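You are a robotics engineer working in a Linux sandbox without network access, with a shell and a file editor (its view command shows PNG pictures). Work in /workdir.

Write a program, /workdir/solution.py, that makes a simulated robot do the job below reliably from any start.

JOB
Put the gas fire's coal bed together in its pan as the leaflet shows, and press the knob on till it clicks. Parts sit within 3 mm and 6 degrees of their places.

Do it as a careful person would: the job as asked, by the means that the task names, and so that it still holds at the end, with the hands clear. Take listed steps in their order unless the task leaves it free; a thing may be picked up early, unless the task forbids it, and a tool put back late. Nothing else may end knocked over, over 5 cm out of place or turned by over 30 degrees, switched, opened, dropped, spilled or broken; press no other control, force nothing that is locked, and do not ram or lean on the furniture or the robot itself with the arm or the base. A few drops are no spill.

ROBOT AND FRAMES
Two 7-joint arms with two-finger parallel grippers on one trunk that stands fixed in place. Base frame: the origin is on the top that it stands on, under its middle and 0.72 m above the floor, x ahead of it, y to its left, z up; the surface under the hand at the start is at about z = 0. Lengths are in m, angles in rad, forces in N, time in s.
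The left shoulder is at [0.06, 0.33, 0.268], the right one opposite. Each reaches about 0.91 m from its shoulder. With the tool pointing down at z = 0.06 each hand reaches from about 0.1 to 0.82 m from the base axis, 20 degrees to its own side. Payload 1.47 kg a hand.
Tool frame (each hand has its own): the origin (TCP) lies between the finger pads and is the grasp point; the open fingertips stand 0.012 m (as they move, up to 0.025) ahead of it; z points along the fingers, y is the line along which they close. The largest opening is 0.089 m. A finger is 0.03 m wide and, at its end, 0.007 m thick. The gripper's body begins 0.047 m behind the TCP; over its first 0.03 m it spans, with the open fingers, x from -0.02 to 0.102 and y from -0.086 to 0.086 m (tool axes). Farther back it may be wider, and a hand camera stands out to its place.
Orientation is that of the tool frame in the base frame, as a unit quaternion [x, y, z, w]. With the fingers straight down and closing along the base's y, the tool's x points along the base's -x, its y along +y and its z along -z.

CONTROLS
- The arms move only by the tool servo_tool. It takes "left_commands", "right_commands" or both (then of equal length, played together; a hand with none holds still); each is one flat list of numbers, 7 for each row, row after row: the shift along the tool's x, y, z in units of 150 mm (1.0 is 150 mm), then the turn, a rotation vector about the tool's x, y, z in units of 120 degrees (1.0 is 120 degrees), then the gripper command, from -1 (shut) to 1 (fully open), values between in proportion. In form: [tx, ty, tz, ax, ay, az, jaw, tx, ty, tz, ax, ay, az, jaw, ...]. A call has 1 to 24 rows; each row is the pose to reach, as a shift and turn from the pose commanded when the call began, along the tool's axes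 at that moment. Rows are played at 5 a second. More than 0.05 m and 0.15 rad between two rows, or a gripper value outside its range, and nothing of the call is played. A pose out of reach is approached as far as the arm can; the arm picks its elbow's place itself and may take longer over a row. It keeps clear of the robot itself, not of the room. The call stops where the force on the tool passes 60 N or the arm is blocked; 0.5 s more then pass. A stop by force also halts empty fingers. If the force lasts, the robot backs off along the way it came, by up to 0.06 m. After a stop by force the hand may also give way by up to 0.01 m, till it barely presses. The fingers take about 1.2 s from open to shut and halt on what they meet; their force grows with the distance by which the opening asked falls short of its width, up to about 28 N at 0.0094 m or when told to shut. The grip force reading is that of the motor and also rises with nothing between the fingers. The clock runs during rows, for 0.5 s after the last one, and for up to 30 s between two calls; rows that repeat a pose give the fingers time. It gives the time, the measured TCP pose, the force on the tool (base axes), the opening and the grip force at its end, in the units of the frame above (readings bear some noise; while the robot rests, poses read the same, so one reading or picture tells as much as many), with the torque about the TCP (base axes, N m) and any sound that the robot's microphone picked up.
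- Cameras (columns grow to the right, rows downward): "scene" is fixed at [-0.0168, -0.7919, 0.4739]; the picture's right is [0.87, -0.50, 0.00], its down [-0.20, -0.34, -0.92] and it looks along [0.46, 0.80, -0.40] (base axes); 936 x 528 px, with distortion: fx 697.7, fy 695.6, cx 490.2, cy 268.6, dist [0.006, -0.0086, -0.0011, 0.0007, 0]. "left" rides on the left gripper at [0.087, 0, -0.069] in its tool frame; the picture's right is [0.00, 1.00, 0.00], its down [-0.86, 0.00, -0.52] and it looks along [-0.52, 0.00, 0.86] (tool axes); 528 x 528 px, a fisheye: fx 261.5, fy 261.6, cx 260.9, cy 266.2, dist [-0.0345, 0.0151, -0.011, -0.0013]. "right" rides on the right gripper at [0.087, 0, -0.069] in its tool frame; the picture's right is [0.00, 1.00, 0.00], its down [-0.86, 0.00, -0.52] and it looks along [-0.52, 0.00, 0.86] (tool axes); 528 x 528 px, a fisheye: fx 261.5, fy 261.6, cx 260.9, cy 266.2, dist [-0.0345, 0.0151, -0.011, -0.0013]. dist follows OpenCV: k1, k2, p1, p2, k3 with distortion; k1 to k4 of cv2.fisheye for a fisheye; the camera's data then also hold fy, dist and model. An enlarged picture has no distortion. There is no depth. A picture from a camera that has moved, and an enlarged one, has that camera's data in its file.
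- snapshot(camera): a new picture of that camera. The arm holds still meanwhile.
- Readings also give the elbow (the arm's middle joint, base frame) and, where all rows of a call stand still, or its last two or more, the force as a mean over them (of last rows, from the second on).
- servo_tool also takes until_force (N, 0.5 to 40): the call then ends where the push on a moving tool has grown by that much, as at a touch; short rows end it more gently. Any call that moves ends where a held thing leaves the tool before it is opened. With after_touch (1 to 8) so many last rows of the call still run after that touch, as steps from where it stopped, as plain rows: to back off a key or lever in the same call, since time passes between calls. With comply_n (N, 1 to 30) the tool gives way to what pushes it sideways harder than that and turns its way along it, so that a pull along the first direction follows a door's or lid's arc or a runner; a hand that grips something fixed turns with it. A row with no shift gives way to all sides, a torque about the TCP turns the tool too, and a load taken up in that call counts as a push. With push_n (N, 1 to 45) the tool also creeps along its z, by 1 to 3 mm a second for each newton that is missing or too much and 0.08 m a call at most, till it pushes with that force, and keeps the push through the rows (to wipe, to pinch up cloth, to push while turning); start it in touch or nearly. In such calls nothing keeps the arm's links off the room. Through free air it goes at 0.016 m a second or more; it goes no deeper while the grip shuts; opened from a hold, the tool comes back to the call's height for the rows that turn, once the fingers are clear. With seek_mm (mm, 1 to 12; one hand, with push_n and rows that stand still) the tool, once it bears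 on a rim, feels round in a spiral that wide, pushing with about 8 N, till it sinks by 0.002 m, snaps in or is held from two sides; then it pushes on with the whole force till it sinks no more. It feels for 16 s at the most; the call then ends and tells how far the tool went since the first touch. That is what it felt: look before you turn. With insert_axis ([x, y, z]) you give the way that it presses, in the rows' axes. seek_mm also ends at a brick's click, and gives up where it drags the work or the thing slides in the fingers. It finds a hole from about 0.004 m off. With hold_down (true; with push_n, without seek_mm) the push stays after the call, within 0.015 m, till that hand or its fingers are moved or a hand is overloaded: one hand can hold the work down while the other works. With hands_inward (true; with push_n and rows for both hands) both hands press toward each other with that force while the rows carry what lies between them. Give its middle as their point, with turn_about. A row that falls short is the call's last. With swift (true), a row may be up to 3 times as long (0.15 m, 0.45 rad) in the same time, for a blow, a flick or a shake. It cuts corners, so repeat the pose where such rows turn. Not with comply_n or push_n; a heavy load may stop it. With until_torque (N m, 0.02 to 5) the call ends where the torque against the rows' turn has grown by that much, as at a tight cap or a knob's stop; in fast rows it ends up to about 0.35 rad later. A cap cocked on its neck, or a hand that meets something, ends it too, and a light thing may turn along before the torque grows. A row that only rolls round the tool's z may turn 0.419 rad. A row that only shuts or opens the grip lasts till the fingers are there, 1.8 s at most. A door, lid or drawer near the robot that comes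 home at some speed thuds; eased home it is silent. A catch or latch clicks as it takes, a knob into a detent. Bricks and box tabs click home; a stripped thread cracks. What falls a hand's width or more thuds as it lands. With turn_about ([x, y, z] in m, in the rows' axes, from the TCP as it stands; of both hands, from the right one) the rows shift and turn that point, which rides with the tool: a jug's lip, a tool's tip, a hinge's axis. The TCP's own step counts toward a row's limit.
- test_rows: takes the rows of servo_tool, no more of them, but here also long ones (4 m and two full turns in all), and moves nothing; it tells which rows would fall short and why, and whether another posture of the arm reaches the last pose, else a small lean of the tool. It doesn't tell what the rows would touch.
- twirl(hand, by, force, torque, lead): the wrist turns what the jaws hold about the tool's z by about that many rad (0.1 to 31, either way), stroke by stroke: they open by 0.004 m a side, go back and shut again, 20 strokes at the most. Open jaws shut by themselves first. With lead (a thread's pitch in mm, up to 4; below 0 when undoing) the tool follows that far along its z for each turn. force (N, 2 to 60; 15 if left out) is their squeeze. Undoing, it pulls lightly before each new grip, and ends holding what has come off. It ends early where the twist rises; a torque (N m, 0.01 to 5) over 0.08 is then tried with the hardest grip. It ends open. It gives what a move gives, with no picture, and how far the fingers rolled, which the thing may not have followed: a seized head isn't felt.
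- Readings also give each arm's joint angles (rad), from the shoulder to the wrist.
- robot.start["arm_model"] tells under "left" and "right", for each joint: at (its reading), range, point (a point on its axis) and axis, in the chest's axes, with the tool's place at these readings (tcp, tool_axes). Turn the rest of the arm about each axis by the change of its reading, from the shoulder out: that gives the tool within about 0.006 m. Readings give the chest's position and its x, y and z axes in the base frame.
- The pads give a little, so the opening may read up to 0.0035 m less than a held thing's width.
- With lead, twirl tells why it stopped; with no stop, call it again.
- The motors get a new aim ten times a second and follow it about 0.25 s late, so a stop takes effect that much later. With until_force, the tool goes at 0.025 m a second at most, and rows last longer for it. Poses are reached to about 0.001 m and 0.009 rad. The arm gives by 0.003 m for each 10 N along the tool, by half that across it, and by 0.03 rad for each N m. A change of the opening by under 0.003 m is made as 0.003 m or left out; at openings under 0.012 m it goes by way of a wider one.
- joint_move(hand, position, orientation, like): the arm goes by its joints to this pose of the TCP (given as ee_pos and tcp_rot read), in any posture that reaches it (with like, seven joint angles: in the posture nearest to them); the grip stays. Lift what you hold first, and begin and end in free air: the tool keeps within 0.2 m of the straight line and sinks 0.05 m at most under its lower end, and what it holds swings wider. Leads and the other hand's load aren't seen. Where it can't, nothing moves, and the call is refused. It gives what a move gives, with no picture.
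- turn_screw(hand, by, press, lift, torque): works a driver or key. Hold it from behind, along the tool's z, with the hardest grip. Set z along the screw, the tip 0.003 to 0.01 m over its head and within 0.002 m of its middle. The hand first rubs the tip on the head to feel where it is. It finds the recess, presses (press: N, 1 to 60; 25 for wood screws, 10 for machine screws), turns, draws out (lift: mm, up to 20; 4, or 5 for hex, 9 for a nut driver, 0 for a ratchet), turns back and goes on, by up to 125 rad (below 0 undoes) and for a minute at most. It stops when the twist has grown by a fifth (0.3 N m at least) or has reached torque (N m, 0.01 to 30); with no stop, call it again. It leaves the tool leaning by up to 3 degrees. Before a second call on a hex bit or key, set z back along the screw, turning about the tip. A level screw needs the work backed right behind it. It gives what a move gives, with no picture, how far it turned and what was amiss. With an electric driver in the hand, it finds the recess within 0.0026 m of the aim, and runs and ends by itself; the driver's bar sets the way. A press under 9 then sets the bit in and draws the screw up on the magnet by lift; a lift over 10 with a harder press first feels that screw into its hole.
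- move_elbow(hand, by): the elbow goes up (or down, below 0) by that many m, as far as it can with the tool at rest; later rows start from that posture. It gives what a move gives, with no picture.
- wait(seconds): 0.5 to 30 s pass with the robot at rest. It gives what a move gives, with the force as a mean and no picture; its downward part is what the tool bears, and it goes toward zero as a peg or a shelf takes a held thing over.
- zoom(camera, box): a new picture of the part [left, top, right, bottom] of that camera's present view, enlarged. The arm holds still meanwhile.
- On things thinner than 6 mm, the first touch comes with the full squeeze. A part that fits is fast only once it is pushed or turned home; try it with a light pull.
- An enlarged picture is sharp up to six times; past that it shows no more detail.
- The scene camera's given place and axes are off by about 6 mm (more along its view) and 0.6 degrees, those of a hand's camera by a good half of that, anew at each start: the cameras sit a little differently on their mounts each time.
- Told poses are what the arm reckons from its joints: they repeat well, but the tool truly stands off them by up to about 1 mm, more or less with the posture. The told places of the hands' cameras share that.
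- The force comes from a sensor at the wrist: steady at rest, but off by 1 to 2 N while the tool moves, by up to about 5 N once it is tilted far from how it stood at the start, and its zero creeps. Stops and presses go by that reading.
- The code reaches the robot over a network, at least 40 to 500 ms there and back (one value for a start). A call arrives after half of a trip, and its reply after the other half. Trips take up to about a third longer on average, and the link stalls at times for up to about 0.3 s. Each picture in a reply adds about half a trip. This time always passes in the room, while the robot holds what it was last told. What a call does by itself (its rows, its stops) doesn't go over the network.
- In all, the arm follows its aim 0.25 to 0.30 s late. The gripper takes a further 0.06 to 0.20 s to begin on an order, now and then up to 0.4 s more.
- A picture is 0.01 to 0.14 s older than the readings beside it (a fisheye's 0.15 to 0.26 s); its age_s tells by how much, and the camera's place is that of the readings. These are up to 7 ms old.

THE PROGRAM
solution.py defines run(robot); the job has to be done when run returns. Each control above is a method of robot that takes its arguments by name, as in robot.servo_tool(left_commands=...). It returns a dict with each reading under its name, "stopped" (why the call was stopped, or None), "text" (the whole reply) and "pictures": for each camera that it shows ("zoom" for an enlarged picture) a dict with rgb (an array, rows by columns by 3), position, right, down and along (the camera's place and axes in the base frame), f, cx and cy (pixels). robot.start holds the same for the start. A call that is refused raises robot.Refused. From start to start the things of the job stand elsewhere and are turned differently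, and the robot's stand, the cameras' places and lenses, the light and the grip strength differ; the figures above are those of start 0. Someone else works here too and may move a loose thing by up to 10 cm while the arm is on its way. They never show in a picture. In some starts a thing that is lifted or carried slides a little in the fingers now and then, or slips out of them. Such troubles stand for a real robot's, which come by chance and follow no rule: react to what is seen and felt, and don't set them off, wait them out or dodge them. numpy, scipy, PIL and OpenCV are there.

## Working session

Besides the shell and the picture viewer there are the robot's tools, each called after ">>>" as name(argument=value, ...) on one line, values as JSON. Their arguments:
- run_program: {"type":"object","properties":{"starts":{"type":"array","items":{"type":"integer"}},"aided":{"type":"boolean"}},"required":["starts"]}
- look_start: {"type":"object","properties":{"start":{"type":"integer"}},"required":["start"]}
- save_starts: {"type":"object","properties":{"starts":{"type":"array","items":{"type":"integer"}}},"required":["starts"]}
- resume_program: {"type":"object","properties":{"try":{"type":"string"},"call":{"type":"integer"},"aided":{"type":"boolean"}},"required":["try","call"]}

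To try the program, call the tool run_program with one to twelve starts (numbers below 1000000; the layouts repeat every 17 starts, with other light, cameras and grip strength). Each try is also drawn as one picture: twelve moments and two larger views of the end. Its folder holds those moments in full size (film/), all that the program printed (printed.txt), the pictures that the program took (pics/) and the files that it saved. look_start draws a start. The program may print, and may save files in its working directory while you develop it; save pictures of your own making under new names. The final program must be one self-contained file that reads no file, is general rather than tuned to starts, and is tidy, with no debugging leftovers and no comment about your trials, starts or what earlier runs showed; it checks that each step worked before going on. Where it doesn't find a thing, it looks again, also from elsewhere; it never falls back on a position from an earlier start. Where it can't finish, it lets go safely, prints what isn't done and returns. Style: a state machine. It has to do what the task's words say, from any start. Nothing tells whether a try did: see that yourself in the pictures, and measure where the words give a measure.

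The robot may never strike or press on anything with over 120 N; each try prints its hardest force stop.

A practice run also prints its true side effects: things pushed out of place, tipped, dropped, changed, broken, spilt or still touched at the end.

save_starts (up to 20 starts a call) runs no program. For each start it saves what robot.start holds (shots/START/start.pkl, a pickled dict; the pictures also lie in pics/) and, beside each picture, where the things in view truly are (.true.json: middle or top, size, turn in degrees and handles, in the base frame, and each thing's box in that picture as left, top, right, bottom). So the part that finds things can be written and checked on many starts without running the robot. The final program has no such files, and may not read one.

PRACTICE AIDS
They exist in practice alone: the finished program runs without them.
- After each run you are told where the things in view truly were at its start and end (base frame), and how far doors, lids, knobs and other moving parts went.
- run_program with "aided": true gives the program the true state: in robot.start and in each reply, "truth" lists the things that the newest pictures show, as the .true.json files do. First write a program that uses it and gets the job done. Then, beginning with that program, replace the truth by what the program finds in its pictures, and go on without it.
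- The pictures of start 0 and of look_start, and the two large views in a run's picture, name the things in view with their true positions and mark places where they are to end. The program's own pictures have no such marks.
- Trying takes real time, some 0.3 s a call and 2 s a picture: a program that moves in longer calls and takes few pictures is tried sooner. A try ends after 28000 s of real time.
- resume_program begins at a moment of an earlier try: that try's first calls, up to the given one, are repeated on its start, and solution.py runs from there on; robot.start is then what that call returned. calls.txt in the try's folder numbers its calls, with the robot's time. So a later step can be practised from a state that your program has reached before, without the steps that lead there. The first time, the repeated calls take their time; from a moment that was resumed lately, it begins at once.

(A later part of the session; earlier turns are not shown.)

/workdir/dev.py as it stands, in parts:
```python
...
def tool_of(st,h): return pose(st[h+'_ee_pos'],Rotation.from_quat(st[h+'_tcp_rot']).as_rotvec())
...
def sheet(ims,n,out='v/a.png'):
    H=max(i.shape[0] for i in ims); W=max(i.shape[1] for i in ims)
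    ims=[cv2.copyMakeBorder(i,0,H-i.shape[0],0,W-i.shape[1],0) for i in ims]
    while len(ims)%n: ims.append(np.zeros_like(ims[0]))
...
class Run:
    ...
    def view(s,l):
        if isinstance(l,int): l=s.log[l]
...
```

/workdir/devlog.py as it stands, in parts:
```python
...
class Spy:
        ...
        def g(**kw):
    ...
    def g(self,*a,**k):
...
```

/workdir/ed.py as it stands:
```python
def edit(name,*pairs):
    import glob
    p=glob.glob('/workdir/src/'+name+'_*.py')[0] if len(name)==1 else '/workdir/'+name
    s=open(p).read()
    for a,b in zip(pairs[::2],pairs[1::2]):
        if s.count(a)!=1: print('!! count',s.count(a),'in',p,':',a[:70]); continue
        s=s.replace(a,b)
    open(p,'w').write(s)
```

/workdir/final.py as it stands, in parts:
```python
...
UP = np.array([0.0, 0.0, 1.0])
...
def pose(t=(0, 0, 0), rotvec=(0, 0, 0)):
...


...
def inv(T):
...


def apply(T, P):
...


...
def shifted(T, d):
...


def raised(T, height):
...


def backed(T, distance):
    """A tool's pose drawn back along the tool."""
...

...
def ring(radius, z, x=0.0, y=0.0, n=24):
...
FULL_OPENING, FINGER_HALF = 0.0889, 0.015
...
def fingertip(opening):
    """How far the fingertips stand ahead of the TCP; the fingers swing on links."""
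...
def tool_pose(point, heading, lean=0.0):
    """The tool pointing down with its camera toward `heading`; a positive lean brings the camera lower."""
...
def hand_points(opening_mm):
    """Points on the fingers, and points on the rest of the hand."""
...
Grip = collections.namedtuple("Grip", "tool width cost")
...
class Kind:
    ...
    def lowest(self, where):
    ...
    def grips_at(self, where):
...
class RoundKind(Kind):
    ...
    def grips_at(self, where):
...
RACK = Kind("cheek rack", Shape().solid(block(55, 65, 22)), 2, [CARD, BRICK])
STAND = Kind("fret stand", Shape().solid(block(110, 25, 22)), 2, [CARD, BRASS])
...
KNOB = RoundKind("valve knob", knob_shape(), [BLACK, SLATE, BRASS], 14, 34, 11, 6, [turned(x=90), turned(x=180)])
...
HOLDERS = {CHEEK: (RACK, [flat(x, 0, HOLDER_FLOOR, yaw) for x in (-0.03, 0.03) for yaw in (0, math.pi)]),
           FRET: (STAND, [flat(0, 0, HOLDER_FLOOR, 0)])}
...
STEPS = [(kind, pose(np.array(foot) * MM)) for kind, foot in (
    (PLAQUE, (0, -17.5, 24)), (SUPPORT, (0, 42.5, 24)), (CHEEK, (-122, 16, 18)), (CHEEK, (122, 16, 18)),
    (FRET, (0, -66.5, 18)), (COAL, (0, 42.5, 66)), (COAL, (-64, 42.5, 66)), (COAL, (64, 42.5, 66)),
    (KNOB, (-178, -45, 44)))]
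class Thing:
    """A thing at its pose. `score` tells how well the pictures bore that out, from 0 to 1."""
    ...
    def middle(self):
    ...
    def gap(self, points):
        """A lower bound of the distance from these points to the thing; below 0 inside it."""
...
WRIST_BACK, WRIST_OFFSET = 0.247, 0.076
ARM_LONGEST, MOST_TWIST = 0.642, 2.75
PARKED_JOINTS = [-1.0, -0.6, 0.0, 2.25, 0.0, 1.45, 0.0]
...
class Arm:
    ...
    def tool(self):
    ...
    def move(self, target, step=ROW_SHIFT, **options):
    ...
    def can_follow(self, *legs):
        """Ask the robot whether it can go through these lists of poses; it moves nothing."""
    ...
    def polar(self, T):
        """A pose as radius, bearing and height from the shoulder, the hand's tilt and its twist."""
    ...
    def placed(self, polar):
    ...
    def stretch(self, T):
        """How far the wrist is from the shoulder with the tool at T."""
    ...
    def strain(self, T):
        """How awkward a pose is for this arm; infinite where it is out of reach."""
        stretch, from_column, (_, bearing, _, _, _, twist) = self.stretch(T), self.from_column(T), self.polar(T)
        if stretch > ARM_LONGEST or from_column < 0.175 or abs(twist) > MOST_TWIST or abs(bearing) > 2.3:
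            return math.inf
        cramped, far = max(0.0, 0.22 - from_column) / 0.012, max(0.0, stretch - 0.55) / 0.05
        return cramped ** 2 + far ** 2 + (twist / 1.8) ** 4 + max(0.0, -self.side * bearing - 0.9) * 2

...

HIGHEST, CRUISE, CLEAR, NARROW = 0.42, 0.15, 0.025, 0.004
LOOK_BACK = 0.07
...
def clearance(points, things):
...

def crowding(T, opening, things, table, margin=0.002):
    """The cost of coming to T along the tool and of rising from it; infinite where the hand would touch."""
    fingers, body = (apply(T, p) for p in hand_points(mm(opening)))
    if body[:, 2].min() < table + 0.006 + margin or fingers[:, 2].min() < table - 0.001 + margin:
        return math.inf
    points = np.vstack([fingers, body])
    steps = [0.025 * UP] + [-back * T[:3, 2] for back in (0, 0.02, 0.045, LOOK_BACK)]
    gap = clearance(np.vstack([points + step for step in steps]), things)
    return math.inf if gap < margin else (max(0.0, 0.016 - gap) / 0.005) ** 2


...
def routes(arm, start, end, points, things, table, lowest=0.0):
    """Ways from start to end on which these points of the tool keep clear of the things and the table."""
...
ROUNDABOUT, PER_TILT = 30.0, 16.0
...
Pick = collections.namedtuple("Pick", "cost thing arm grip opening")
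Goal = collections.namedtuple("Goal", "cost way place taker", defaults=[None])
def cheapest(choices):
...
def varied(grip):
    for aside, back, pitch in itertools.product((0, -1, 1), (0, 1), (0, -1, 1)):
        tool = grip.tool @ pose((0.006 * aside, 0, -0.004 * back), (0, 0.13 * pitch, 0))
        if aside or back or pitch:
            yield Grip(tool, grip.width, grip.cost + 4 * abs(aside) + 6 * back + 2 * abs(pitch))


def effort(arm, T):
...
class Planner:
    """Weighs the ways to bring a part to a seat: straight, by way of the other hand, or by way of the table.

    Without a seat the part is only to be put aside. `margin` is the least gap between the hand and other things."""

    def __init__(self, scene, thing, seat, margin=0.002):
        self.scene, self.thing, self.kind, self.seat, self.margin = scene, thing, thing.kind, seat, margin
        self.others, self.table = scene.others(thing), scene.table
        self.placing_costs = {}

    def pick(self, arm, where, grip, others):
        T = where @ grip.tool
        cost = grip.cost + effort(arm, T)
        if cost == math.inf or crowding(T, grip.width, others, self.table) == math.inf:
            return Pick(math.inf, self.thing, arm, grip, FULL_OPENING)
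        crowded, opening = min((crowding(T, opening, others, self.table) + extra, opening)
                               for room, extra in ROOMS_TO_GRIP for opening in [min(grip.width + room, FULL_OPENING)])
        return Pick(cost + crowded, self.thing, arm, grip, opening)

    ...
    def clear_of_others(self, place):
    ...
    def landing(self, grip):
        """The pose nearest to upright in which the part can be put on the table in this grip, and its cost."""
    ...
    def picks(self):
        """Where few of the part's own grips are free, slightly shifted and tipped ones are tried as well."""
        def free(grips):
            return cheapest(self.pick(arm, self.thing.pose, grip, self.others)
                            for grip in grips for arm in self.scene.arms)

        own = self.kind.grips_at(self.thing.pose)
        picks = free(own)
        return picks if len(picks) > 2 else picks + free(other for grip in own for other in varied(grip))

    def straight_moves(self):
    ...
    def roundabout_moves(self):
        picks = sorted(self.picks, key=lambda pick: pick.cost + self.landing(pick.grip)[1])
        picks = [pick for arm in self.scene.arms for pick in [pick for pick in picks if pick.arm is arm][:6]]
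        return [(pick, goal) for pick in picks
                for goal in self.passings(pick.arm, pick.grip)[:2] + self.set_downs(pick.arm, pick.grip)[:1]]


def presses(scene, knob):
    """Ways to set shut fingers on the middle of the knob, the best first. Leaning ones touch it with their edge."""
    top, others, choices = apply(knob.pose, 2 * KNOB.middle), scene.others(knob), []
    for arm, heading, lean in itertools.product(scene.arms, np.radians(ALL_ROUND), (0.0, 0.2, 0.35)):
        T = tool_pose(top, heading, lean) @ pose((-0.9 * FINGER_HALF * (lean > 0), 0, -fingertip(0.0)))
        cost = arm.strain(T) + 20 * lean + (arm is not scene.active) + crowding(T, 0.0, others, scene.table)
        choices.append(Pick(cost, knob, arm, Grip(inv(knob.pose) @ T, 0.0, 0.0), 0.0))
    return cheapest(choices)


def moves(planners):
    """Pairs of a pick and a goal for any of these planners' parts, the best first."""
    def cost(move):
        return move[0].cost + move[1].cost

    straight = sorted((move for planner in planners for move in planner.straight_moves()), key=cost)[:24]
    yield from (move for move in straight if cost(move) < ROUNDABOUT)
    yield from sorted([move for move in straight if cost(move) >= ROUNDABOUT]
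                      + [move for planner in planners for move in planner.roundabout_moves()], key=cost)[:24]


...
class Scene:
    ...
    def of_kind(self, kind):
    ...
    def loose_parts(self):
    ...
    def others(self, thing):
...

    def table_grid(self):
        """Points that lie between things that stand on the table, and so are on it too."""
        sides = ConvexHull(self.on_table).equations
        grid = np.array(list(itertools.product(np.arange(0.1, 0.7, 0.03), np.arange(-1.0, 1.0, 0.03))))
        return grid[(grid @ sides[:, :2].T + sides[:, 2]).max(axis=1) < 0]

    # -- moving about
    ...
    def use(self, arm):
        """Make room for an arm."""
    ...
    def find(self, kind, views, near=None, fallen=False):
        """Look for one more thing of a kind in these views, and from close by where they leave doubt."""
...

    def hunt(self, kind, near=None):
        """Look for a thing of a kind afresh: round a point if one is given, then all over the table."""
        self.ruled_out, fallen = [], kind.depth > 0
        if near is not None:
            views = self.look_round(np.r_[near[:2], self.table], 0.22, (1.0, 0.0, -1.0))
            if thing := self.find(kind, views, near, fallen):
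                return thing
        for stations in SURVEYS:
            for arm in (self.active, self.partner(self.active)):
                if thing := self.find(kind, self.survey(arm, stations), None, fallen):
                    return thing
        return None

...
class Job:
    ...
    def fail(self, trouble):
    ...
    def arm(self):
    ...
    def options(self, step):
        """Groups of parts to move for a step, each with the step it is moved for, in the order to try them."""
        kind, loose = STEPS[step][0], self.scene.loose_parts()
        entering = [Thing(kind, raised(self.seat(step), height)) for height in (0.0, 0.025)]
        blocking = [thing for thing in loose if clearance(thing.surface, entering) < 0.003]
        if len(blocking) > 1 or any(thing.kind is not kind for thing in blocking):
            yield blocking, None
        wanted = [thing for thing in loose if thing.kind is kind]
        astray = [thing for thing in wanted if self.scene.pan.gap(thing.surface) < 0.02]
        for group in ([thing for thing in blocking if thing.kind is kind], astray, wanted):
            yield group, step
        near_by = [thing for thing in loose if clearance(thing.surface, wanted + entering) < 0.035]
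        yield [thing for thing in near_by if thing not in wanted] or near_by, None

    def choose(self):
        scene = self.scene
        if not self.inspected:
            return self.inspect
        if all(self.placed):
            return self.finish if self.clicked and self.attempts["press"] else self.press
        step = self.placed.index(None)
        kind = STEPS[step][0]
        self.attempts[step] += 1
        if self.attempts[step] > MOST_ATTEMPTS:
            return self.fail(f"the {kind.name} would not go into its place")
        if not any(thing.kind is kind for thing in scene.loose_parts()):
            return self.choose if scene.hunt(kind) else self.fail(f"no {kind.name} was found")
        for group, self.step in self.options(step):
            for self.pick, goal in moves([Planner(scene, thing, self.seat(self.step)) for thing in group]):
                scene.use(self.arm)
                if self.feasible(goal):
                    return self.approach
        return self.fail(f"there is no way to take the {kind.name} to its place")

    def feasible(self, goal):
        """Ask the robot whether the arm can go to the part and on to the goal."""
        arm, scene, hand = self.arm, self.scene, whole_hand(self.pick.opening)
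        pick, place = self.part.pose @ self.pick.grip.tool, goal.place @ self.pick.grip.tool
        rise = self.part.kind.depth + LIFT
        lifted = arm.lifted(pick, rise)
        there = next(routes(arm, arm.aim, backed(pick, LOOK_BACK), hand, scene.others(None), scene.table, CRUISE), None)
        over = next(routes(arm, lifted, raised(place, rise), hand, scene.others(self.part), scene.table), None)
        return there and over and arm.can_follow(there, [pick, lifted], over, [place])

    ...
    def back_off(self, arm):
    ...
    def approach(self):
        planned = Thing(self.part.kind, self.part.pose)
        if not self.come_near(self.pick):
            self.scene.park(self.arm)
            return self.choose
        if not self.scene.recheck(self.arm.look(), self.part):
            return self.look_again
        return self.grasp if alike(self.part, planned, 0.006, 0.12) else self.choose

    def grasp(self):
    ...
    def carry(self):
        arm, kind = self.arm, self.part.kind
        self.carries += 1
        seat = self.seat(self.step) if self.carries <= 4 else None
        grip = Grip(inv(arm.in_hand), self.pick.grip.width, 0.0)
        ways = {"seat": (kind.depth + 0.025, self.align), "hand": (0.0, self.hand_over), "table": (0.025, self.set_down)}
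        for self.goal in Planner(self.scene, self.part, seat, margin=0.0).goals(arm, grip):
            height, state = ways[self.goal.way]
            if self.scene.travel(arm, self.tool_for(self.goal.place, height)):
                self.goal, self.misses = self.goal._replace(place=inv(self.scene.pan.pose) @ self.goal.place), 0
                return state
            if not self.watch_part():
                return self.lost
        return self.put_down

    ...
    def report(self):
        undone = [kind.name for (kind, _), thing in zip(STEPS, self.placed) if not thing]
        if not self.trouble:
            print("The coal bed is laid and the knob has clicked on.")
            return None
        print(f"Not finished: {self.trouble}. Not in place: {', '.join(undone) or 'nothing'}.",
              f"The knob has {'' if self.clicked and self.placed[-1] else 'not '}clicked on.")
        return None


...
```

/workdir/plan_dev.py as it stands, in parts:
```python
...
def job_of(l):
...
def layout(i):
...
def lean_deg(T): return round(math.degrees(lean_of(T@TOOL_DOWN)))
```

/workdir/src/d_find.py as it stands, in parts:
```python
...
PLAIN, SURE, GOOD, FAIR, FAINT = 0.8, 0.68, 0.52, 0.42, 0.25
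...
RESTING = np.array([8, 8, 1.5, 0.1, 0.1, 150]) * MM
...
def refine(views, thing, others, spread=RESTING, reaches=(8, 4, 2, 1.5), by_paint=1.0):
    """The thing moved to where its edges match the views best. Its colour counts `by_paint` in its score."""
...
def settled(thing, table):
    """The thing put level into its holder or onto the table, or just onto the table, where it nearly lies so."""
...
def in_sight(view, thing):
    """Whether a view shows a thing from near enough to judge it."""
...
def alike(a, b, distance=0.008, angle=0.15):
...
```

>>> resume_program(try="027_start149", call=809, aided=true)

```text
start 149: the program ran to its end; ended at 1505 s after 297 calls; force stops 0; side effects: none; picture: runs/029_start149/film.png
truly, at the start (base frame, m): burner pan middle [0.347, 0.287, 0.019], turned -85.0 degrees; burner plaque middle [0.259, 0.529, 0.003], turned 3.0 degrees; coal support middle [0.358, 0.668, 0.015], turned 5.0 degrees; moulded coal middle [0.545, 0.064, 0.011], turned -105.0 degrees; moulded coal middle [0.564, -0.015, 0.011], turned -30.0 degrees; moulded coal middle [0.537, -0.113, 0.011], turned 91.0 degrees; side cheek middle [0.15, -0.052, 0.048], turned -55.0 degrees; side cheek middle [0.184, -0.101, 0.048], turned -55.0 degrees; brass fret middle [0.412, -0.059, 0.035], turned -86.0 degrees; valve knob middle [0.155, 0.34, 0.001], turned -180.0 degrees; fret stand middle [0.412, -0.059, 0.001], turned -86.0 degrees; gas fire leaflet middle [0.576, 0.358, 0.123], turned -89.0 degrees; verandah post middle [0.369, 0.888, 0.069], turned -88.0 degrees; short pine tree middle [0.444, 0.877, 0.066], turned -88.0 degrees; verandah post middle [0.366, 0.958, 0.069], turned -88.0 degrees; fretwork beam middle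 [0.301, 0.956, 0.02], turned -88.0 degrees
truly, at the end (base frame, m): burner pan middle [0.347, 0.287, 0.019], turned -85.0 degrees; burner plaque middle [0.332, 0.255, 0.027], turned -85.0 degrees; coal support middle [0.391, 0.261, 0.039], turned -85.0 degrees; moulded coal middle [0.39, 0.261, 0.077], turned -84.0 degrees; moulded coal middle [0.385, 0.325, 0.077], turned -82.0 degrees; moulded coal middle [0.396, 0.198, 0.077], turned -82.0 degrees; side cheek middle [0.376, 0.136, 0.058], turned -85.0 degrees; side cheek middle [0.354, 0.38, 0.058], turned -85.0 degrees; brass fret middle [0.284, 0.25, 0.045], turned -85.0 degrees; valve knob middle [0.155, 0.34, 0.001], turned -180.0 degrees; gas fire leaflet middle [0.576, 0.358, 0.123], turned -89.0 degrees; cedar slat middle [0.356, -0.584, 0.067], turned -88.0 degrees; cedar slat middle [0.401, -0.582, 0.067], turned -88.0 degrees; fret stand middle [0.404, -0.059, 0.001], turned -86.0 degrees; cedar slat middle [0.446, -0.58, 0.067], turned -88.0 degrees; cedar slat middle [0.491, -0.578, 0.067], turned -88.0 degrees
The coal bed is laid and the knob has clicked on.
```

```bash
cd /workdir && grep -E "^[0-9]" runs/029_start149/dev.txt | tr '\n' '|'
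```

```text
25 -75 -60 0.001 inf 3 body0.016 3 body0.016 3 body0.016|25 -75 120 0.001 inf 3 body0.02 3 body0.02 3 body0.02|25 -60 -75 0.003 21.3 3 body0.011 3 body0.011 3 body0.011|25 -60 -60 0.001 inf 3 body0.007 3 body0.007 3 body0.007|25 -60 -45 0.001 inf 4 body0.035 4 body0.035 4 body0.035|25 -60 105 0.003 22.3 3 body0.011 3 body0.011 3 body0.011|25 -60 120 0.001 inf 3 body0.011 3 body0.011 3 body0.011|25 -45 -60 0.001 inf 4 body0.04 4 body0.04 4 body0.04|25 -45 -45 0.001 inf 4 body0.026 4 body0.026 4 body0.026|25 -45 120 0.001 inf 3 body0.008 3 body0.008 3 body0.008|25 -45 135 0.001 inf 4 body0.03 4 body0.03 4 body0.03|25 -30 135 0.002 inf 4 body0.029 4 body0.029 4 body0.029|25 -15 150 0.004 11.4 4 body0.019 4 body0.019 4 body0.019|25 15 -150 0.003 12.5 4 body0.018 4 body0.018 4 body0.018|25 15 30 0.008 4.9 5 body0.03 5 body0.03 5 body0.03|25 30 -135 0.004 15.0 4 body0.019 4 body0.019 4 body0.019|25 30 15 0.013 inf ok 6 body0.014 ok|25 30 30 0.007 7.1 5 body0.031 5 body0.031 5 body0.031|25 30 45 0.004 11.9 4 body0.019 4 body0.019 4 body0.019|25 45 -135 0.003 18.4 4 body0.034 4 body0.034 4 body0.034|25 45 -120 0.001 inf 4 body0.039 4 body0.039 4 body0.039|25 45 30 0.007 10.1 4 body0.005 4 body0.005 4 body0.005|25 45 45 0.003 15.2 4 body0.024 4 body0.024 4 body0.024|25 45 60 0.001 inf 4 body0.037 4 body0.037 4 body0.037|25 60 -120 0.001 inf 3 body0.006 3 body0.006 3 body0.006|25 60 -105 0.001 inf 3 body0.01 3 body0.01 3 body0.01|25 60 45 0.003 21.2 4 body0.032 4 body0.032 4 body0.032|25 60 60 0.001 inf 3 body0.006 3 body0.006 3 body0.006|25 60 75 0.001 inf 3 body0.01 3 body0.01 3 body0.01|25 75 -120 0.001 inf 3 body0.014 3 body0.014 3 body0.014|25 75 60 0.001 inf 3 body0.014 3 body0.014 3 body0.014|35 -75 -90 0.004 12.4 3 body0.012 3 body0.012 3 body0.012|35 -75 -75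 0.003 13.0 3 body0.01 3 body0.01 3 body0.01|35 -75 -60 0.001 inf 4 body0.041 4 body0.041 4 body0.041|35 -75 90 0.004 12.7 3 body0.022 3 body0.022 3 body0.022|35 -75 105 0.003 14.1 3 body0.01 3 body0.01 3 body0.01|35 -75 120 0.001 inf 3 body0.012 3 body0.012 3 body0.012|35 -60 -75 0.004 9.3 4 body0.036 4 body0.036 4 body0.036|35 -60 -60 0.001 inf 4 body0.029 4 body0.029 4 body0.029|35 -60 105 0.004 11.1 4 body0.036 4 body0.036 4 body0.036|35 -60 120 0.001 inf 4 body0.036 4 body0.036 4 body0.036|35 -45 -60 0.005 inf 4 body0.019 4 body0.019 4 body0.019|35 -45 120 0.005 10.5 4 body0.019 4 body0.019 4 body0.019|35 -45 135 0.002 inf 4 body0.01 4 body0.01 4 body0.01|35 -30 150 0.008 inf 5 body0.021 5 body0.021 5 body0.021|35 -15 150 0.009 inf 5 body0.021 5 body0.021 5 body0.021|35 30 -150 0.008 inf 5 body0.021 5 body0.021 5 body0.021|35 30 -135 0.006 inf 4 body0.004 4 body0.004 4 body0.004|35 30 45 0.006 inf 4 body0.004 4 body0.004 4 body0.004|35 45 -135 0.004 13.7 4 body0.008 4 body0.008 4 body0.008|35 45 -120 0.006 9.6 4 body0.018 4 body0.018 4 body0.018|35 45 30 0.007 inf ok 6 body0.027 ok|35 45 45 0.004 9.3 4 body0.008 4 body0.008 4 body0.008|35 45 60 0.006 6.8 4 body0.018 4 body0.018 4 body0.018|35 60 -120 0.001 inf 4 body0.026 4 body0.026 4 body0.026|35 60 -105 0.004 9.7 4 body0.034 4 body0.034 4 body0.034|35 60 45 0.003 10.2 4 body0.015 4 body0.015 4 body0.015|35 60 60 0.001 inf 4 body0.026 4 body0.026 4 body0.026|35 60 75 0.004 7.8 4 body0.034 4 body0.034 4 body0.034|35 75 -120 0.001 inf 3 body0.004 3 body0.004 3 body0.004|35 75 -105 0.001 inf 3 body0.009 3 body0.009 3 body0.009|35 75 -90 0.004 12.7 3 body0.01 3 body0.01 3 body0.01|35 75 60 0.001 inf 4 body0.04 4 body0.04 4 body0.04|35 75 75 0.001 inf 3 body0.009 3 body0.009 3 body0.009|35 75 90 0.004 12.4 3 body0.01 3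 body0.01 3 body0.01|45 -90 -90 0.000 inf 3 body0.021 3 body0.021 3 body0.021|45 -90 90 0.000 inf 3 body0.021 3 body0.021 3 body0.021|45 -75 -75 0.003 inf 4 body0.036 4 body0.036 4 body0.036|45 -75 105 0.003 12.5 4 body0.036 4 body0.036 4 body0.036|45 -60 -60 0.002 inf 4 body0.016 4 body0.016 4 body0.016|45 -60 120 0.002 inf 4 body0.016 4 body0.016 4 body0.016|45 -30 150 0.009 inf ok 6 body0.023 ok|45 30 -150 0.009 inf ok 6 body0.022 ok|45 45 -135 0.004 11.5 5 body0.029 5 body0.029 5 body0.029|45 45 45 0.004 inf 5 body0.029 5 body0.029 5 body0.029|45 60 -120 0.002 11.4 4 body0.014 4 body0.014 4 body0.014|45 60 60 0.002 inf 4 body0.014 4 body0.014 4 body0.014|45 75 -105 0.002 inf 4 body0.034 4 body0.034 4 body0.034|45 75 75 0.002 inf 4 body0.034 4 body0.034 4 body0.034|45 90 -90 0.001 inf 3 body0.02 3 body0.02 3 body0.02|45 90 90 0.001 inf 3 body0.02 3 body0.02 3 body0.02|55 -90 -90 0.003 inf 3 body0.012 3 body0.012 3 body0.012|55 -90 90 0.003 12.5 3 body0.012 3 body0.012 3 body0.012|55 -75 -75 0.004 inf 4 body0.025 4 body0.025 4 body0.025|55 -75 105 0.004 12.0 4 body0.025 4 body0.025 4 body0.025|55 -60 -60 0.004 inf 4 body0.007 4 body0.007 4 body0.007|55 -60 120 0.004 inf 4 body0.007 4 body0.007 4 body0.007|55 -45 -45 0.005 inf ok 6 body0.028 ok|55 -45 135 0.005 inf ok 6 body0.028 ok|55 30 -150 0.010 inf ok 6 body0.021 ok|55 30 30 0.010 inf ok 6 body0.021 ok|55 45 -135 0.005 14.0 ok 6 body0.028 ok|55 45 45 0.005 inf ok 6 body0.028 ok|55 60 -120 0.005 11.5 4 body0.006 4 body0.006 4 body0.006|55 60 60 0.005 inf 4 body0.006 4 body0.006 4 body0.006|55 75 -105 0.004 11.9 4 body0.023 4 body0.023 4 body0.023|55 75 75 0.004 inf 4 body0.023 4 body0.023 4 body0.023|55 90 -90 0.002 12.7 3 body0.008 3 body0.008 3 body0.008|55 90 90 0.002 inf 3 body0.008 3 body0.008 3 body0.008|
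```

```bash
cd /workdir && cat > t39.py <<'E'
from plan_dev import *
import re
from scipy.optimize import least_squares
R=Run('027_start149'); l=[l for l in R.log if l['n']<=809][-1]; job,sc,cur=job_of(l); arm=job.arms[0]; k=sc.of_kind(KNOB)[0]; print('opening',arm.opening,l['cam'])
B=[];OK=[]
for ln in open('runs/029_start149/dev.txt'):
    if not ln[0].isdigit(): continue
    w=ln.split(); tilt,az,tw=map(float,w[:3]); a=math.radians(az); pol=arm.polar(pose(k.middle)); pol[3:]=(-math.radians(tilt)*math.sin(a),math.radians(tilt)*math.cos(a),math.radians(tw))
    T=backed(arm.placed(pol),fingertip(0.034)-0.006); T=raised(T,max(0,sc.table+0.004-apply(T,hand_points(42)[0])[:,2].min()))
    if w[5]=='ok': OK.append(T); B.append(raised(T,0.029-float(w[7][4:])))
    else: B.append(backed(T,{3:0.07,4:0.03,5:0}[int(w[5])]+float(w[6][4:])*(int(w[5])>3))) if int(w[5])>3 else None
B=np.array(B)
def d(T,c,z0=-1):
    o=[]
    for s in(1,-1):
        p=T[:,:3,:3]@(c*(1,s,1))+T[:,:3,3]; o.append(np.hypot(np.linalg.norm(p[:,:2]-(0.06,0.33),axis=1),np.maximum(0,z0-p[:,2])))
    return np.minimum(*o)
r=least_squares(lambda x:d(B,x[:3],x[4])-x[3],[0,0.045,-0.01,0.085,0.04],loss='soft_l1',f_scale=0.001); print(r.x.round(4),np.abs(r.fun).mean(),np.abs(r.fun).max(),len(B))
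D=pickle.load(open('runs/028_start149/body.pkl','rb')); ok=np.array(['fall short' not in x[3] for x in D]); body=np.array(['body' in x[3] for x in D]); j4=np.array(['joint 4' in x[3] for x in D]); T=np.array([x[1] for x in D])
m=d(T,r.x[:3],r.x[4])-r.x[3]; print('flagged ok',(ok&(m<0)).sum(),'flagged body',(body&(m<0)).sum(),'of',body.sum())
s=np.array([arm.stretch(t) for t in T]); print('stretch ok',np.sort(s[ok])[[0,3,10,30]],'j4',np.sort(s[j4])[[-1,-3,-10,-30]])
rest=(m>0)&(ok|body); y=ok[rest]; T=T[rest]
C=[(x,yy,z) for x in np.arange(-0.06,0.121,0.01) for yy in np.arange(0,0.091,0.01) for z in np.arange(-0.3,0.031,0.01)]
M=np.array([d(T,np.array(c),r.x[4]) for c in C]); left=~y; good=y.copy()
for _ in range(4):
    thr=np.sort(M[:,good],axis=1)[:,2]; hit=M<thr[:,None]
    j=(hit&left).sum(1).argmax(); print(np.round(C[j],3),round(thr[j],4),(hit[j]&left).sum(),'of',left.sum()); left&=~hit[j]; good&=~hit[j]
for i in range(17):
    job,sc=layout(i); print(i,min((round(1000*float(np.linalg.norm(t.middle[:2]-a.shoulder[:2]))),t.kind.name[-5:]) for t in sc.loose_parts() for a in job.arms),end=' ')
E
python t39.py
```

```text
opening 0.0576 left
[0.    0.002 0.045 0.108 0.063] 0.0014134334461559349 0.01038872472207035 68
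flagged ok 21 flagged body 49 of 260
stretch ok [0.076 0.097 0.1   0.108] j4 [0.112 0.106 0.094 0.087]
[ 0.01  0.04 -0.07] 0.1144 102 of 211
[ 0.01  0.   -0.17] 0.1547 24 of 109
[-0.01  0.09  0.  ] 0.0591 15 of 85
[-0.06  0.   -0.24] 0.1123 9 of 70
0 (119, ' knob') 1 (138, ' knob') 2 (156, ' knob') 3 (147, 'cheek') 4 (204, ' knob') 5 (222, 'pport') 6 (184, ' knob') 7 (144, 'cheek') 8 (162, ' knob') 9 (100, ' knob') 10 (127, ' knob') 11 (195, ' knob') 12 (90, ' knob') 13 (96, ' knob') 14 (200, 'cheek') 15 (181, ' knob') 16 (159, ' knob') 
```

```bash
cd /workdir && head -12 t39.py > t40.py && cat >> t40.py <<'E'
oth=sc.others(k)
for T in OK:
    f,b=(apply(T,p) for p in hand_points(42)); P=np.vstack([f,b])
    print(lean_deg(T),np.degrees(arm.polar(T)[5]).round(),'eff %.1f'%effort(arm,T),'r %.3f'%arm.polar(T)[0],'z %.3f'%(b[:,2].min()-sc.table),[ '%.0f%s'%min((1000*o.gap(P+s),o.kind.name[-4:]) for o in oth) for s in [0.025*UP]+[-x*T[:3,2] for x in (0,.02,.045,.07)]])
R2=Run('020_start115'); 
for l in R2.log:
    if l['tag'] in('grasp valve knob','lift valve knob'): T=tool_of(l['st'],'left'); print(l['tag'],arm.polar(T),l['table'])
E
python t40.py
```

```text
opening 0.0576 left
25 13.0 eff 2.7 r 0.102 z 0.040 ['1fret', '1fret', '4fret', '16fret', '36fret']
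35 26.0 eff 0.0 r 0.103 z 0.022 ['9 pan', '2 pan', '1 pan', '11 pan', '26 pan']
45 153.0 eff inf r 0.107 z 0.043 ['8fret', '1fret', '-5fret', '-1fret', '4fret']
45 -153.0 eff inf r 0.107 z 0.043 ['7fret', '1fret', '-5fret', '0fret', '7fret']
55 -39.0 eff 0.0 r 0.107 z -0.021 ['-10 pan', '0fret', '-4fret', '-13 pan', '-12 pan']
55 141.0 eff 5.0 r 0.107 z 0.032 ['2fret', '0fret', '-4fret', '-2fret', '-5fret']
55 -154.0 eff inf r 0.109 z 0.032 ['3fret', '3fret', '1fret', '-3fret', '-2fret']
55 26.0 eff 0.0 r 0.109 z -0.021 ['-3 pan', '0 pan', '1 pan', '-7 pan', '-6 pan']
55 -141.0 eff 5.0 r 0.107 z 0.032 ['7fret', '5lumn', '12 pan', '4fret', '14fret']
55 39.0 eff 0.0 r 0.107 z -0.021 ['5 pan', '5lumn', '4 pan', '2 pan', '14fret']
grasp valve knob [ 0.102  0.126  0.023 -0.156  0.408  0.371] -0.010901468875349065
lift valve knob [ 0.114  0.171  0.052 -0.137  0.414  0.326] -0.010901468875349065
```

```bash
cd /workdir && awk '/^lost side cheek/,0' runs/027_start150/dev.txt | grep -E "TRUTH|guesses|closer" | sed 's/  */ /g' | cut -c1-170 | head -7; cat > t41.py <<'E'
from plan_dev import *
R=Run('027_start150'); idx=[i for i,l in enumerate(R.log) if l['tag'].startswith('look_again side')]
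sheet([R.view(i).rgb[...,::-1].copy() for i in idx[:3:2]],2)
E
python t41.py; awk '/^lost side cheek/{b=""} {b=b"\n"$0} END{print b}' runs/027_start147/dev.txt | sed 's/  */ /g' | grep -v "travel f" | cut -c1-150 | awk '/HUNT/,0' | head -5;  python t34.py 027_start147
```

```text
 TRUTH [([0.437, 0.152, 0.067], [0.014, 0.104, 0.1], -87.0, 0), ([0.457, -0.293, 0.006], [0.014, 0.104, 0.1], 17.0, 90)]
 guesses side cheek 3 [(0.61, [440, -144, 49], 37), (0.52, [439, -145, 48], 38), (0.35, [444, -312, 105], 27)]
 closer side cheek 0.29 at [ 449. -151. 46.] lean 39 err [ -7.6 142.1 40. ] tilt 39/90 dyaw -105 call 363
 closer side cheek 0.25 at [ 441. -146. 52.] lean 38 err [-16.1 147.2 45.9] tilt 38/90 dyaw 77 call 384
 closer side cheek 0.25 at [ 440. -309. 101.] lean 25 err [-16.5 -16.3 94.8] tilt 25/90 dyaw 68 call 404
 guesses side cheek 3 [(0.28, [453, -306, 42], 59)]
 closer side cheek 0.34 at [ 452. -300. 29.] lean 60 err [-5.5 -6.9 23.2] tilt 60/90 dyaw -104 call 437
 HUNT side cheek side cheek 0.69 at [263. -14. -3.] lean 90 err [-0.3 0.5 -1. ] tilt 90/90 dyaw -111
finish side cheek call 595 t 857 cpu 366
report side cheek call 599 t 871 cpu 366
END there is no way to take the side cheek to its place calls 599 pics 107 t 871 cpu 366 elbows {'left': (0.4329, 183), 'right': (0.396, 113)} {'grasp
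```

View /workdir/v/a.png

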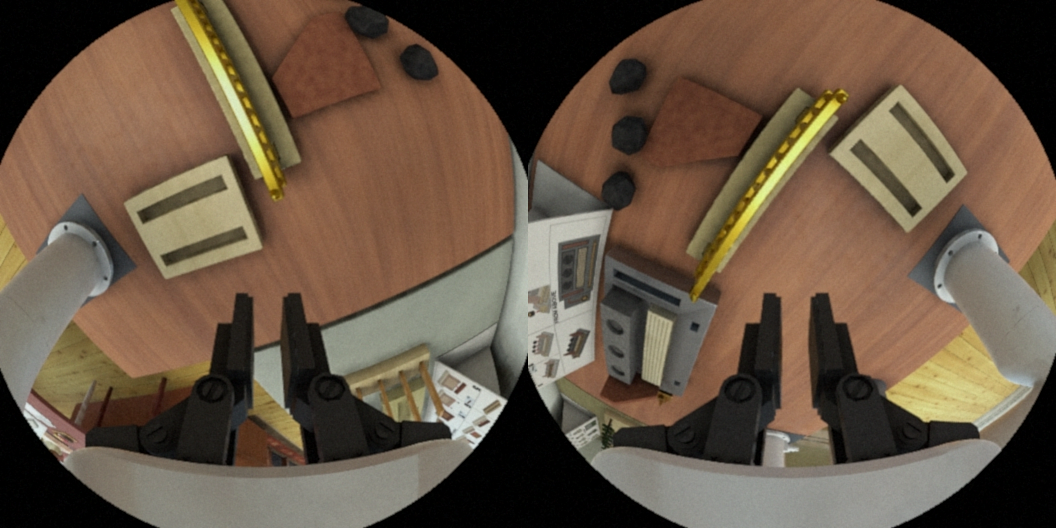

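```bash
cd /workdir && cp -r src src_v2 && python - <<'E'
from ed import edit
edit('e','ARM_LONGEST, MOST_TWIST = 0.642, 2.75','''ARM_SHORTEST, ARM_LONGEST, MOST_TWIST = 0.1, 0.642, 2.75

# Points of the hand, each with the distance that the robot likes to keep between it and the arm's column.
KNUCKLES = np.array([(x, side * y, z, room) for side in (-1, 1)
                     for x, y, z, room in ((0, 0.045, 0.02, 0.095), (0.01, 0.04, -0.07, 0.12))])''',
'''        if stretch > ARM_LONGEST or from_column < 0.175 or abs(twist) > MOST_TWIST or abs(bearing) > 2.3:
            return math.inf
        cramped, far = max(0.0, 0.22 - from_column) / 0.012, max(0.0, stretch - 0.55) / 0.05
''','''        too_twisted = abs(twist) > MOST_TWIST or abs(bearing) > 2.3
        if not ARM_SHORTEST < stretch < ARM_LONGEST or from_column < 0.175 or too_twisted:
            return math.inf
        lacking = KNUCKLES[:, 3] - np.linalg.norm((apply(T, KNUCKLES[:, :3]) - self.shoulder)[:, :2], axis=1)
        cramped = max(0.0, (0.22 - from_column) / 0.012, lacking.max() / 0.004)
        far = max(0.0, stretch - 0.55) / 0.05
''')
edit('f','''    Without a seat the part is only to be put aside. `margin` is the least gap between the hand and other things."""

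    def __init__(self, scene, thing, seat, margin=0.002):
        self.scene, self.thing, self.kind, self.seat, self.margin = scene, thing, thing.kind, seat, margin
        self.others, self.table = scene.others(thing), scene.table
''','''    Without a seat the part is only to be put aside. Where it is `tight`, the hand may come up to other things, and
    slightly shifted and tipped grips are tried as well."""

    def __init__(self, scene, thing, seat, tight=False):
        self.scene, self.thing, self.kind, self.seat, self.tight = scene, thing, thing.kind, seat, tight
        self.others, self.table, self.margin = scene.others(thing), scene.table, 0.0 if tight else MARGIN
''','def crowding(T, opening, things, table, margin=0.002):','def crowding(T, opening, things, table, margin=MARGIN):',
'HIGHEST, CRUISE, CLEAR, NARROW = 0.42, 0.15, 0.025, 0.004','HIGHEST, CRUISE, CLEAR, NARROW, MARGIN = 0.42, 0.15, 0.025, 0.004, 0.002',
'''        if cost == math.inf or crowding(T, grip.width, others, self.table) == math.inf:''',
'''        if cost == math.inf or crowding(T, grip.width, others, self.table, self.margin) == math.inf:''',
'''min((crowding(T, opening, others, self.table) + extra, opening)''','''min((crowding(T, opening, others, self.table, self.margin) + extra, opening)''',
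'''        """Where few of the part's own grips are free, slightly shifted and tipped ones are tried as well."""
        def free(grips):
            return cheapest(self.pick(arm, self.thing.pose, grip, self.others)
                            for grip in grips for arm in self.scene.arms)

        own = self.kind.grips_at(self.thing.pose)
        picks = free(own)
        return picks if len(picks) > 2 else picks + free(other for grip in own for other in varied(grip))
''','''        grips = self.kind.grips_at(self.thing.pose)
        if self.tight:
            grips = [other for grip in grips for other in varied(grip)]
        return cheapest(self.pick(arm, self.thing.pose, grip, self.others) for arm in self.scene.arms for grip in grips)
''','''        if aside or back or pitch:
            yield Grip(tool, grip.width, grip.cost + 4 * abs(aside) + 6 * back + 2 * abs(pitch))
''','''        yield Grip(tool, grip.width, grip.cost + 3 * abs(aside) + 6 * back + abs(pitch))
''','''

def presses(scene, knob):''','''
    def shifts(self):
        """Level shifts that bring the part to more room without meeting anything, each with its cost."""
        now, found = self.clear_of_others(self.thing.pose), []
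        for along in ring(1000, 0, n=24):
            for distance in np.arange(0.01, 0.125, 0.01):
                room = self.clear_of_others(shifted(self.thing.pose, distance * along))
                if room < min(now, NARROW) - MARGIN or not self.scene.over_table(self.thing.middle + distance * along):
                    break
                if distance > 0.025:
                    found.append((400 * max(0.0, 0.05 - room) + 20 * abs(distance - 0.08), distance, *along))
        return sorted(found)

    def shoves(self):
        """Ways to push the part along with shut fingers, for where it can't be gripped."""
        thing, found = self.thing, []
        low = np.r_[thing.middle[:2], self.kind.lowest(thing.pose) + 0.004]
        height = min(0.02, max(0.0, thing.middle[2] - low[2] - 0.01))
        best = {tuple(along): (cost, distance) for cost, distance, *along in reversed(self.shifts())}
        for (along, (cost, distance)), turn, lean in itertools.product(best.items(), range(4), (0.0, -0.26, -0.5, 0.26)):
            along, tips = np.array(along), low + (height + FINGER_HALF * abs(math.sin(lean))) * UP
            T = backed(tool_pose(tips, math.atan2(along[1], along[0]) + turn * math.pi / 2, lean), fingertip(0.0))
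            way = []
            while crowding(T, 0.0, [thing], -1.0, NARROW) == math.inf:
                T = shifted(T, -NARROW * along)
            way = [shifted(T, share * (distance + NARROW) * along) for share in np.linspace(0, 1, 5)]
            cost += max(crowding(each, 0.0, self.others, self.table) for each in way) + 6 * abs(lean) + 3 * (turn % 2 == 0)
            grip, goal = Grip(inv(thing.pose) @ T, 0.0, 0.0), Goal(cost, "shove", way[-1] @ inv(T) @ thing.pose)
            found += [(Pick(effort(arm, T) + effort(arm, way[-1]), thing, arm, grip, 0.0), goal) for arm in self.scene.arms]
        return sorted((move for move in found if move_cost(move) < math.inf), key=move_cost)[:24]


def presses(scene, knob):'''.replace("            way = []\n",""),'''def moves(planners):
    """Pairs of a pick and a goal for any of these planners' parts, the best first."""
    def cost(move):
        return move[0].cost + move[1].cost

    straight = sorted((move for planner in planners for move in planner.straight_moves()), key=cost)[:24]
    yield from (move for move in straight if cost(move) < ROUNDABOUT)
    yield from sorted([move for move in straight if cost(move) >= ROUNDABOUT]
                      + [move for planner in planners for move in planner.roundabout_moves()], key=cost)[:24]
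''','''def move_cost(move):
    return move[0].cost + move[1].cost


def moves(scene, things, seat, tight=False):
    """Pairs of a pick and a goal for any of these parts, the best first."""
    planners, most = [Planner(scene, thing, seat, tight) for thing in things], 60 if tight else 24
    straight = sorted((move for planner in planners for move in planner.straight_moves()), key=move_cost)[:most]
    yield from (move for move in straight if move_cost(move) < ROUNDABOUT)
    yield from sorted([move for move in straight if move_cost(move) >= ROUNDABOUT]
                      + [move for planner in planners for move in planner.roundabout_moves()], key=move_cost)[:most]
''','''        picks = sorted(self.picks, key=lambda pick: pick.cost + self.landing(pick.grip)[1])
        picks = [pick for arm in self.scene.arms for pick in [pick for pick in picks if pick.arm is arm][:6]]
''','''        picks, most = sorted(self.picks, key=lambda pick: pick.cost + self.landing(pick.grip)[1]), 20 if self.tight else 6
        picks = [pick for arm in self.scene.arms for pick in [pick for pick in picks if pick.arm is arm][:most]]
''')
edit('g','''    def table_grid(self):
        """Points that lie between things that stand on the table, and so are on it too."""
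        sides = ConvexHull(self.on_table).equations
        grid = np.array(list(itertools.product(np.arange(0.1, 0.7, 0.03), np.arange(-1.0, 1.0, 0.03))))
        return grid[(grid @ sides[:, :2].T + sides[:, 2]).max(axis=1) < 0]
''','''    def over_table(self, points):
        """Which points lie between things that stand on the table, and so are on it too."""
        sides = ConvexHull(self.on_table).equations
        return (points[..., :2] @ sides[:, :2].T + sides[:, 2]).max(axis=-1) < 0.001

    def table_grid(self):
        grid = np.array(list(itertools.product(np.arange(0.1, 0.7, 0.03), np.arange(-1.0, 1.0, 0.03))))
        return grid[self.over_table(grid)]

    def hemmed_in(self, part):
        """Whether a part stands between an arm's column and the pan, where the laid bed would keep the hand off it."""
        by_column = clearance(part.middle[None], self.robot_parts) < 0.06
        return by_column and self.pan.gap(part.surface) < 0.12 and part.kind not in HOLDERS
''','''    def hunt(self, kind, near=None):''','''    def review(self, views, near):
        """Bring the loose things round a point up to date. Forgets and gives the parts that are there no more."""
        gone = []
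        for thing in self.of_kind(RACK) + self.of_kind(STAND) + self.loose_parts():
            showing = [view for view in views if in_sight(view, thing)]
            if showing and np.linalg.norm((thing.middle - near)[:2]) < 0.22 + thing.kind.radius:
                seen = refine(showing, thing, self.others(thing), RESTING, (10, 5, 3, 1.5), 0.6)
                if seen.score > GOOD:
                    thing.pose = settled(seen, self.table).pose
                elif thing.kind.depth:
                    gone.append(thing)
        self.things = [thing for thing in self.things if thing not in gone]
        return gone

    def hunt(self, kind, near=None):''','''            if thing := self.find(kind, views, near, fallen):
                return thing
''','''            gone = self.review(views, near)
            gone = [part for part in gone if not self.find(part.kind, views, part.middle)]
            self.ruled_out = []
            thing = self.find(kind, views, near, fallen)
            for part in gone:
                self.find(part.kind, views, part.middle, fallen=True)
            if thing:
                return thing
''')
edit('h','''        """Groups of parts to move for a step, each with the step it is moved for, in the order to try them."""
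        kind, loose = STEPS[step][0], self.scene.loose_parts()
        entering = [Thing(kind, raised(self.seat(step), height)) for height in (0.0, 0.025)]
        blocking = [thing for thing in loose if clearance(thing.surface, entering) < 0.003]
        if len(blocking) > 1 or any(thing.kind is not kind for thing in blocking):
            yield blocking, None
        wanted = [thing for thing in loose if thing.kind is kind]
        astray = [thing for thing in wanted if self.scene.pan.gap(thing.surface) < 0.02]
        for group in ([thing for thing in blocking if thing.kind is kind], astray, wanted):
            yield group, step
        near_by = [thing for thing in loose if clearance(thing.surface, wanted + entering) < 0.035]
        yield [thing for thing in near_by if thing not in wanted] or near_by, None
''','''        """Series of moves that serve a step, in the order to try them; each with the step, or None if it makes room."""
        scene, kind, seat = self.scene, STEPS[step][0], self.seat(step)
        loose, entering = scene.loose_parts(), [Thing(kind, raised(seat, height)) for height in (0.0, 0.025)]
        wanted = [part for part in loose if part.kind is kind]
        blocking = [part for part in loose if clearance(part.surface, entering) < 0.003]
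        groups = []
        if step == 0 and self.attempts[step] <= 4:
            groups.append(([part for part in loose if part not in wanted and scene.hemmed_in(part)], None))
        if len(blocking) > 1 or any(part not in wanted for part in blocking):
            groups.append((blocking, None))
        groups += [([part for part in blocking if part in wanted], step),
                   ([part for part in wanted if scene.pan.gap(part.surface) < 0.02], step), (wanted, step)]
        for (group, purpose), tight in itertools.product(groups, (False, True)):
            yield moves(scene, group, self.seat(purpose), tight), purpose
        for part in wanted:
            yield Planner(scene, part, None).shoves(), None
        near_by = [part for part in loose if clearance(part.surface, wanted + entering) < 0.035]
        yield moves(scene, [part for part in near_by if part not in wanted] or near_by, None), None
''','''        for group, self.step in self.options(step):
            for self.pick, goal in moves([Planner(scene, thing, self.seat(self.step)) for thing in group]):
                scene.use(self.arm)
                if self.feasible(goal):
                    return self.approach
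        return self.fail(f"there is no way to take the {kind.name} to its place")

    def feasible(self, goal):''','''        for series, self.step in self.options(step):
            for self.pick, self.goal in series:
                scene.use(self.arm)
                if self.feasible():
                    return self.approach
        self.attempts["stuck", step] += 1
        if self.attempts["stuck", step] > 2:
            return self.fail(f"there is no way to take the {kind.name} to its place")
        self.pick = Pick(0.0, next(part for part in scene.loose_parts() if part.kind is kind), scene.active, None, 0.0)
        return self.look_again

    def feasible(self):''','''self.part.pose @ self.pick.grip.tool, goal.place @ self.pick.grip.tool''','''self.part.pose @ self.pick.grip.tool, self.goal.place @ self.pick.grip.tool''',
'''        over = next(routes(arm, lifted,''','''        if self.goal.way == "shove":
            return there and arm.can_follow(there, [pick, place], [backed(place, LOOK_BACK)])
        over = next(routes(arm, lifted,''',
'''        return self.grasp if alike(self.part, planned, 0.006, 0.12) else self.choose
''','''        if not alike(self.part, planned, 0.006, 0.12):
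            return self.choose
        return self.shove if self.goal.way == "shove" else self.grasp

    def shove(self):
        """Push a part that can't be gripped gently to where there is more room."""
        arm, start = self.arm, backed(self.arm.aim, -LOOK_BACK)
        arm.grip(0.0)
        if arm.move(start, 0.005, until_force=6):
            arm.move(self.goal.place @ self.pick.grip.tool, 0.005, until_force=6)
            self.part.pose = shifted(self.part.pose, arm.tool[:3, 3] - start[:3, 3])
        self.back_off(arm)
        return self.locate
''','Planner(self.scene, self.part, seat, margin=0.0)','Planner(self.scene, self.part, seat, tight=True)',
'''        if not self.trouble:
            print(''','''        if not undone and self.clicked and not self.trouble:
            print(''')
E
cat > t42.py <<'E'
from plan_dev import *
import time
def first(job,step):
    t0=time.process_time(); job.attempts[step]+=1
    for n,(series,purpose) in enumerate(job.options(step)):
        ms=list(itertools.islice(series,3))
        if ms: print('  series',n,purpose,[(p.thing.kind.name[-5:],p.arm.name,round(float(p.cost),1),lean_deg(p.thing.pose@p.grip.tool),g.way,round(float(g.cost),1),(1000*(Thing(p.thing.kind,g.place).middle-p.thing.middle))[:2].round().tolist()) for p,g in ms],'%.0fs'%(time.process_time()-t0)); return
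    print('  none')
for d in ('027_start152','025_start131','027_start149'):
    R=Run(d); l=R.log[-1]; job,sc,cur=job_of(l); print(d)
    if l['tag'].startswith('check'): sc.seated.append(cur)
    first(job,len(sc.seated))
for i in range(17):
    job,sc=layout(i)
    if any(sc.hemmed_in(p) for p in sc.loose_parts()): print(i); first(job,0)
E
python t42.py
```

```text
027_start152
  series 6 None [('cheek', 'left', 1.0, 0, 'shove', 5.6, [-88.0, 88.0]), ('cheek', 'right', 0.8, 15, 'shove', 6.9, [-88.0, 88.0]), ('cheek', 'left', 1.2, 15, 'shove', 6.9, [-88.0, 88.0])] 3s
025_start131
  series 6 None [(' coal', 'right', 0.4, 29, 'shove', 32.2, [0.0, 34.0]), (' coal', 'left', 2.1, 29, 'shove', 32.2, [0.0, 34.0])] 18s
027_start149
  series 4 8 [(' knob', 'left', 14.8, 25, 'seat', 0.9, [132.0, 90.0]), (' knob', 'right', 18.9, 35, 'seat', 10.3, [132.0, 90.0]), (' knob', 'left', 46.2, 25, 'seat', 0.9, [132.0, 90.0])] 1s
0
  series 0 None [(' knob', 'right', 1.5, 0, 'table', 43.4, [-1.0, -337.0]), (' knob', 'right', 1.9, 0, 'table', 43.4, [-1.0, -337.0]), (' knob', 'right', 2.2, 0, 'table', 43.4, [-1.0, -337.0])] 2s
9
  series 0 None [(' knob', 'left', 3.6, 25, 'table', 45.3, [109.0, -396.0]), (' knob', 'left', 5.9, 25, 'table', 45.3, [109.0, -396.0]), (' knob', 'left', 6.2, 25, 'table', 45.9, [79.0, -366.0])] 1s
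10
  series 0 None [(' knob', 'left', 2.6, 25, 'table', 46.0, [17.0, -339.0]), (' knob', 'left', 2.6, 25, 'table', 46.0, [17.0, -339.0]), (' knob', 'left', 2.6, 25, 'table', 46.0, [17.0, -309.0])] 1s
13
  series 0 None [(' knob', 'right', 4.9, 15, 'table', 44.3, [125.0, -320.0]), (' knob', 'right', 5.0, 15, 'table', 44.3, [125.0, -320.0]), (' knob', 'left', 8.2, 25, 'table', 44.1, [125.0, -320.0])] 1s
```

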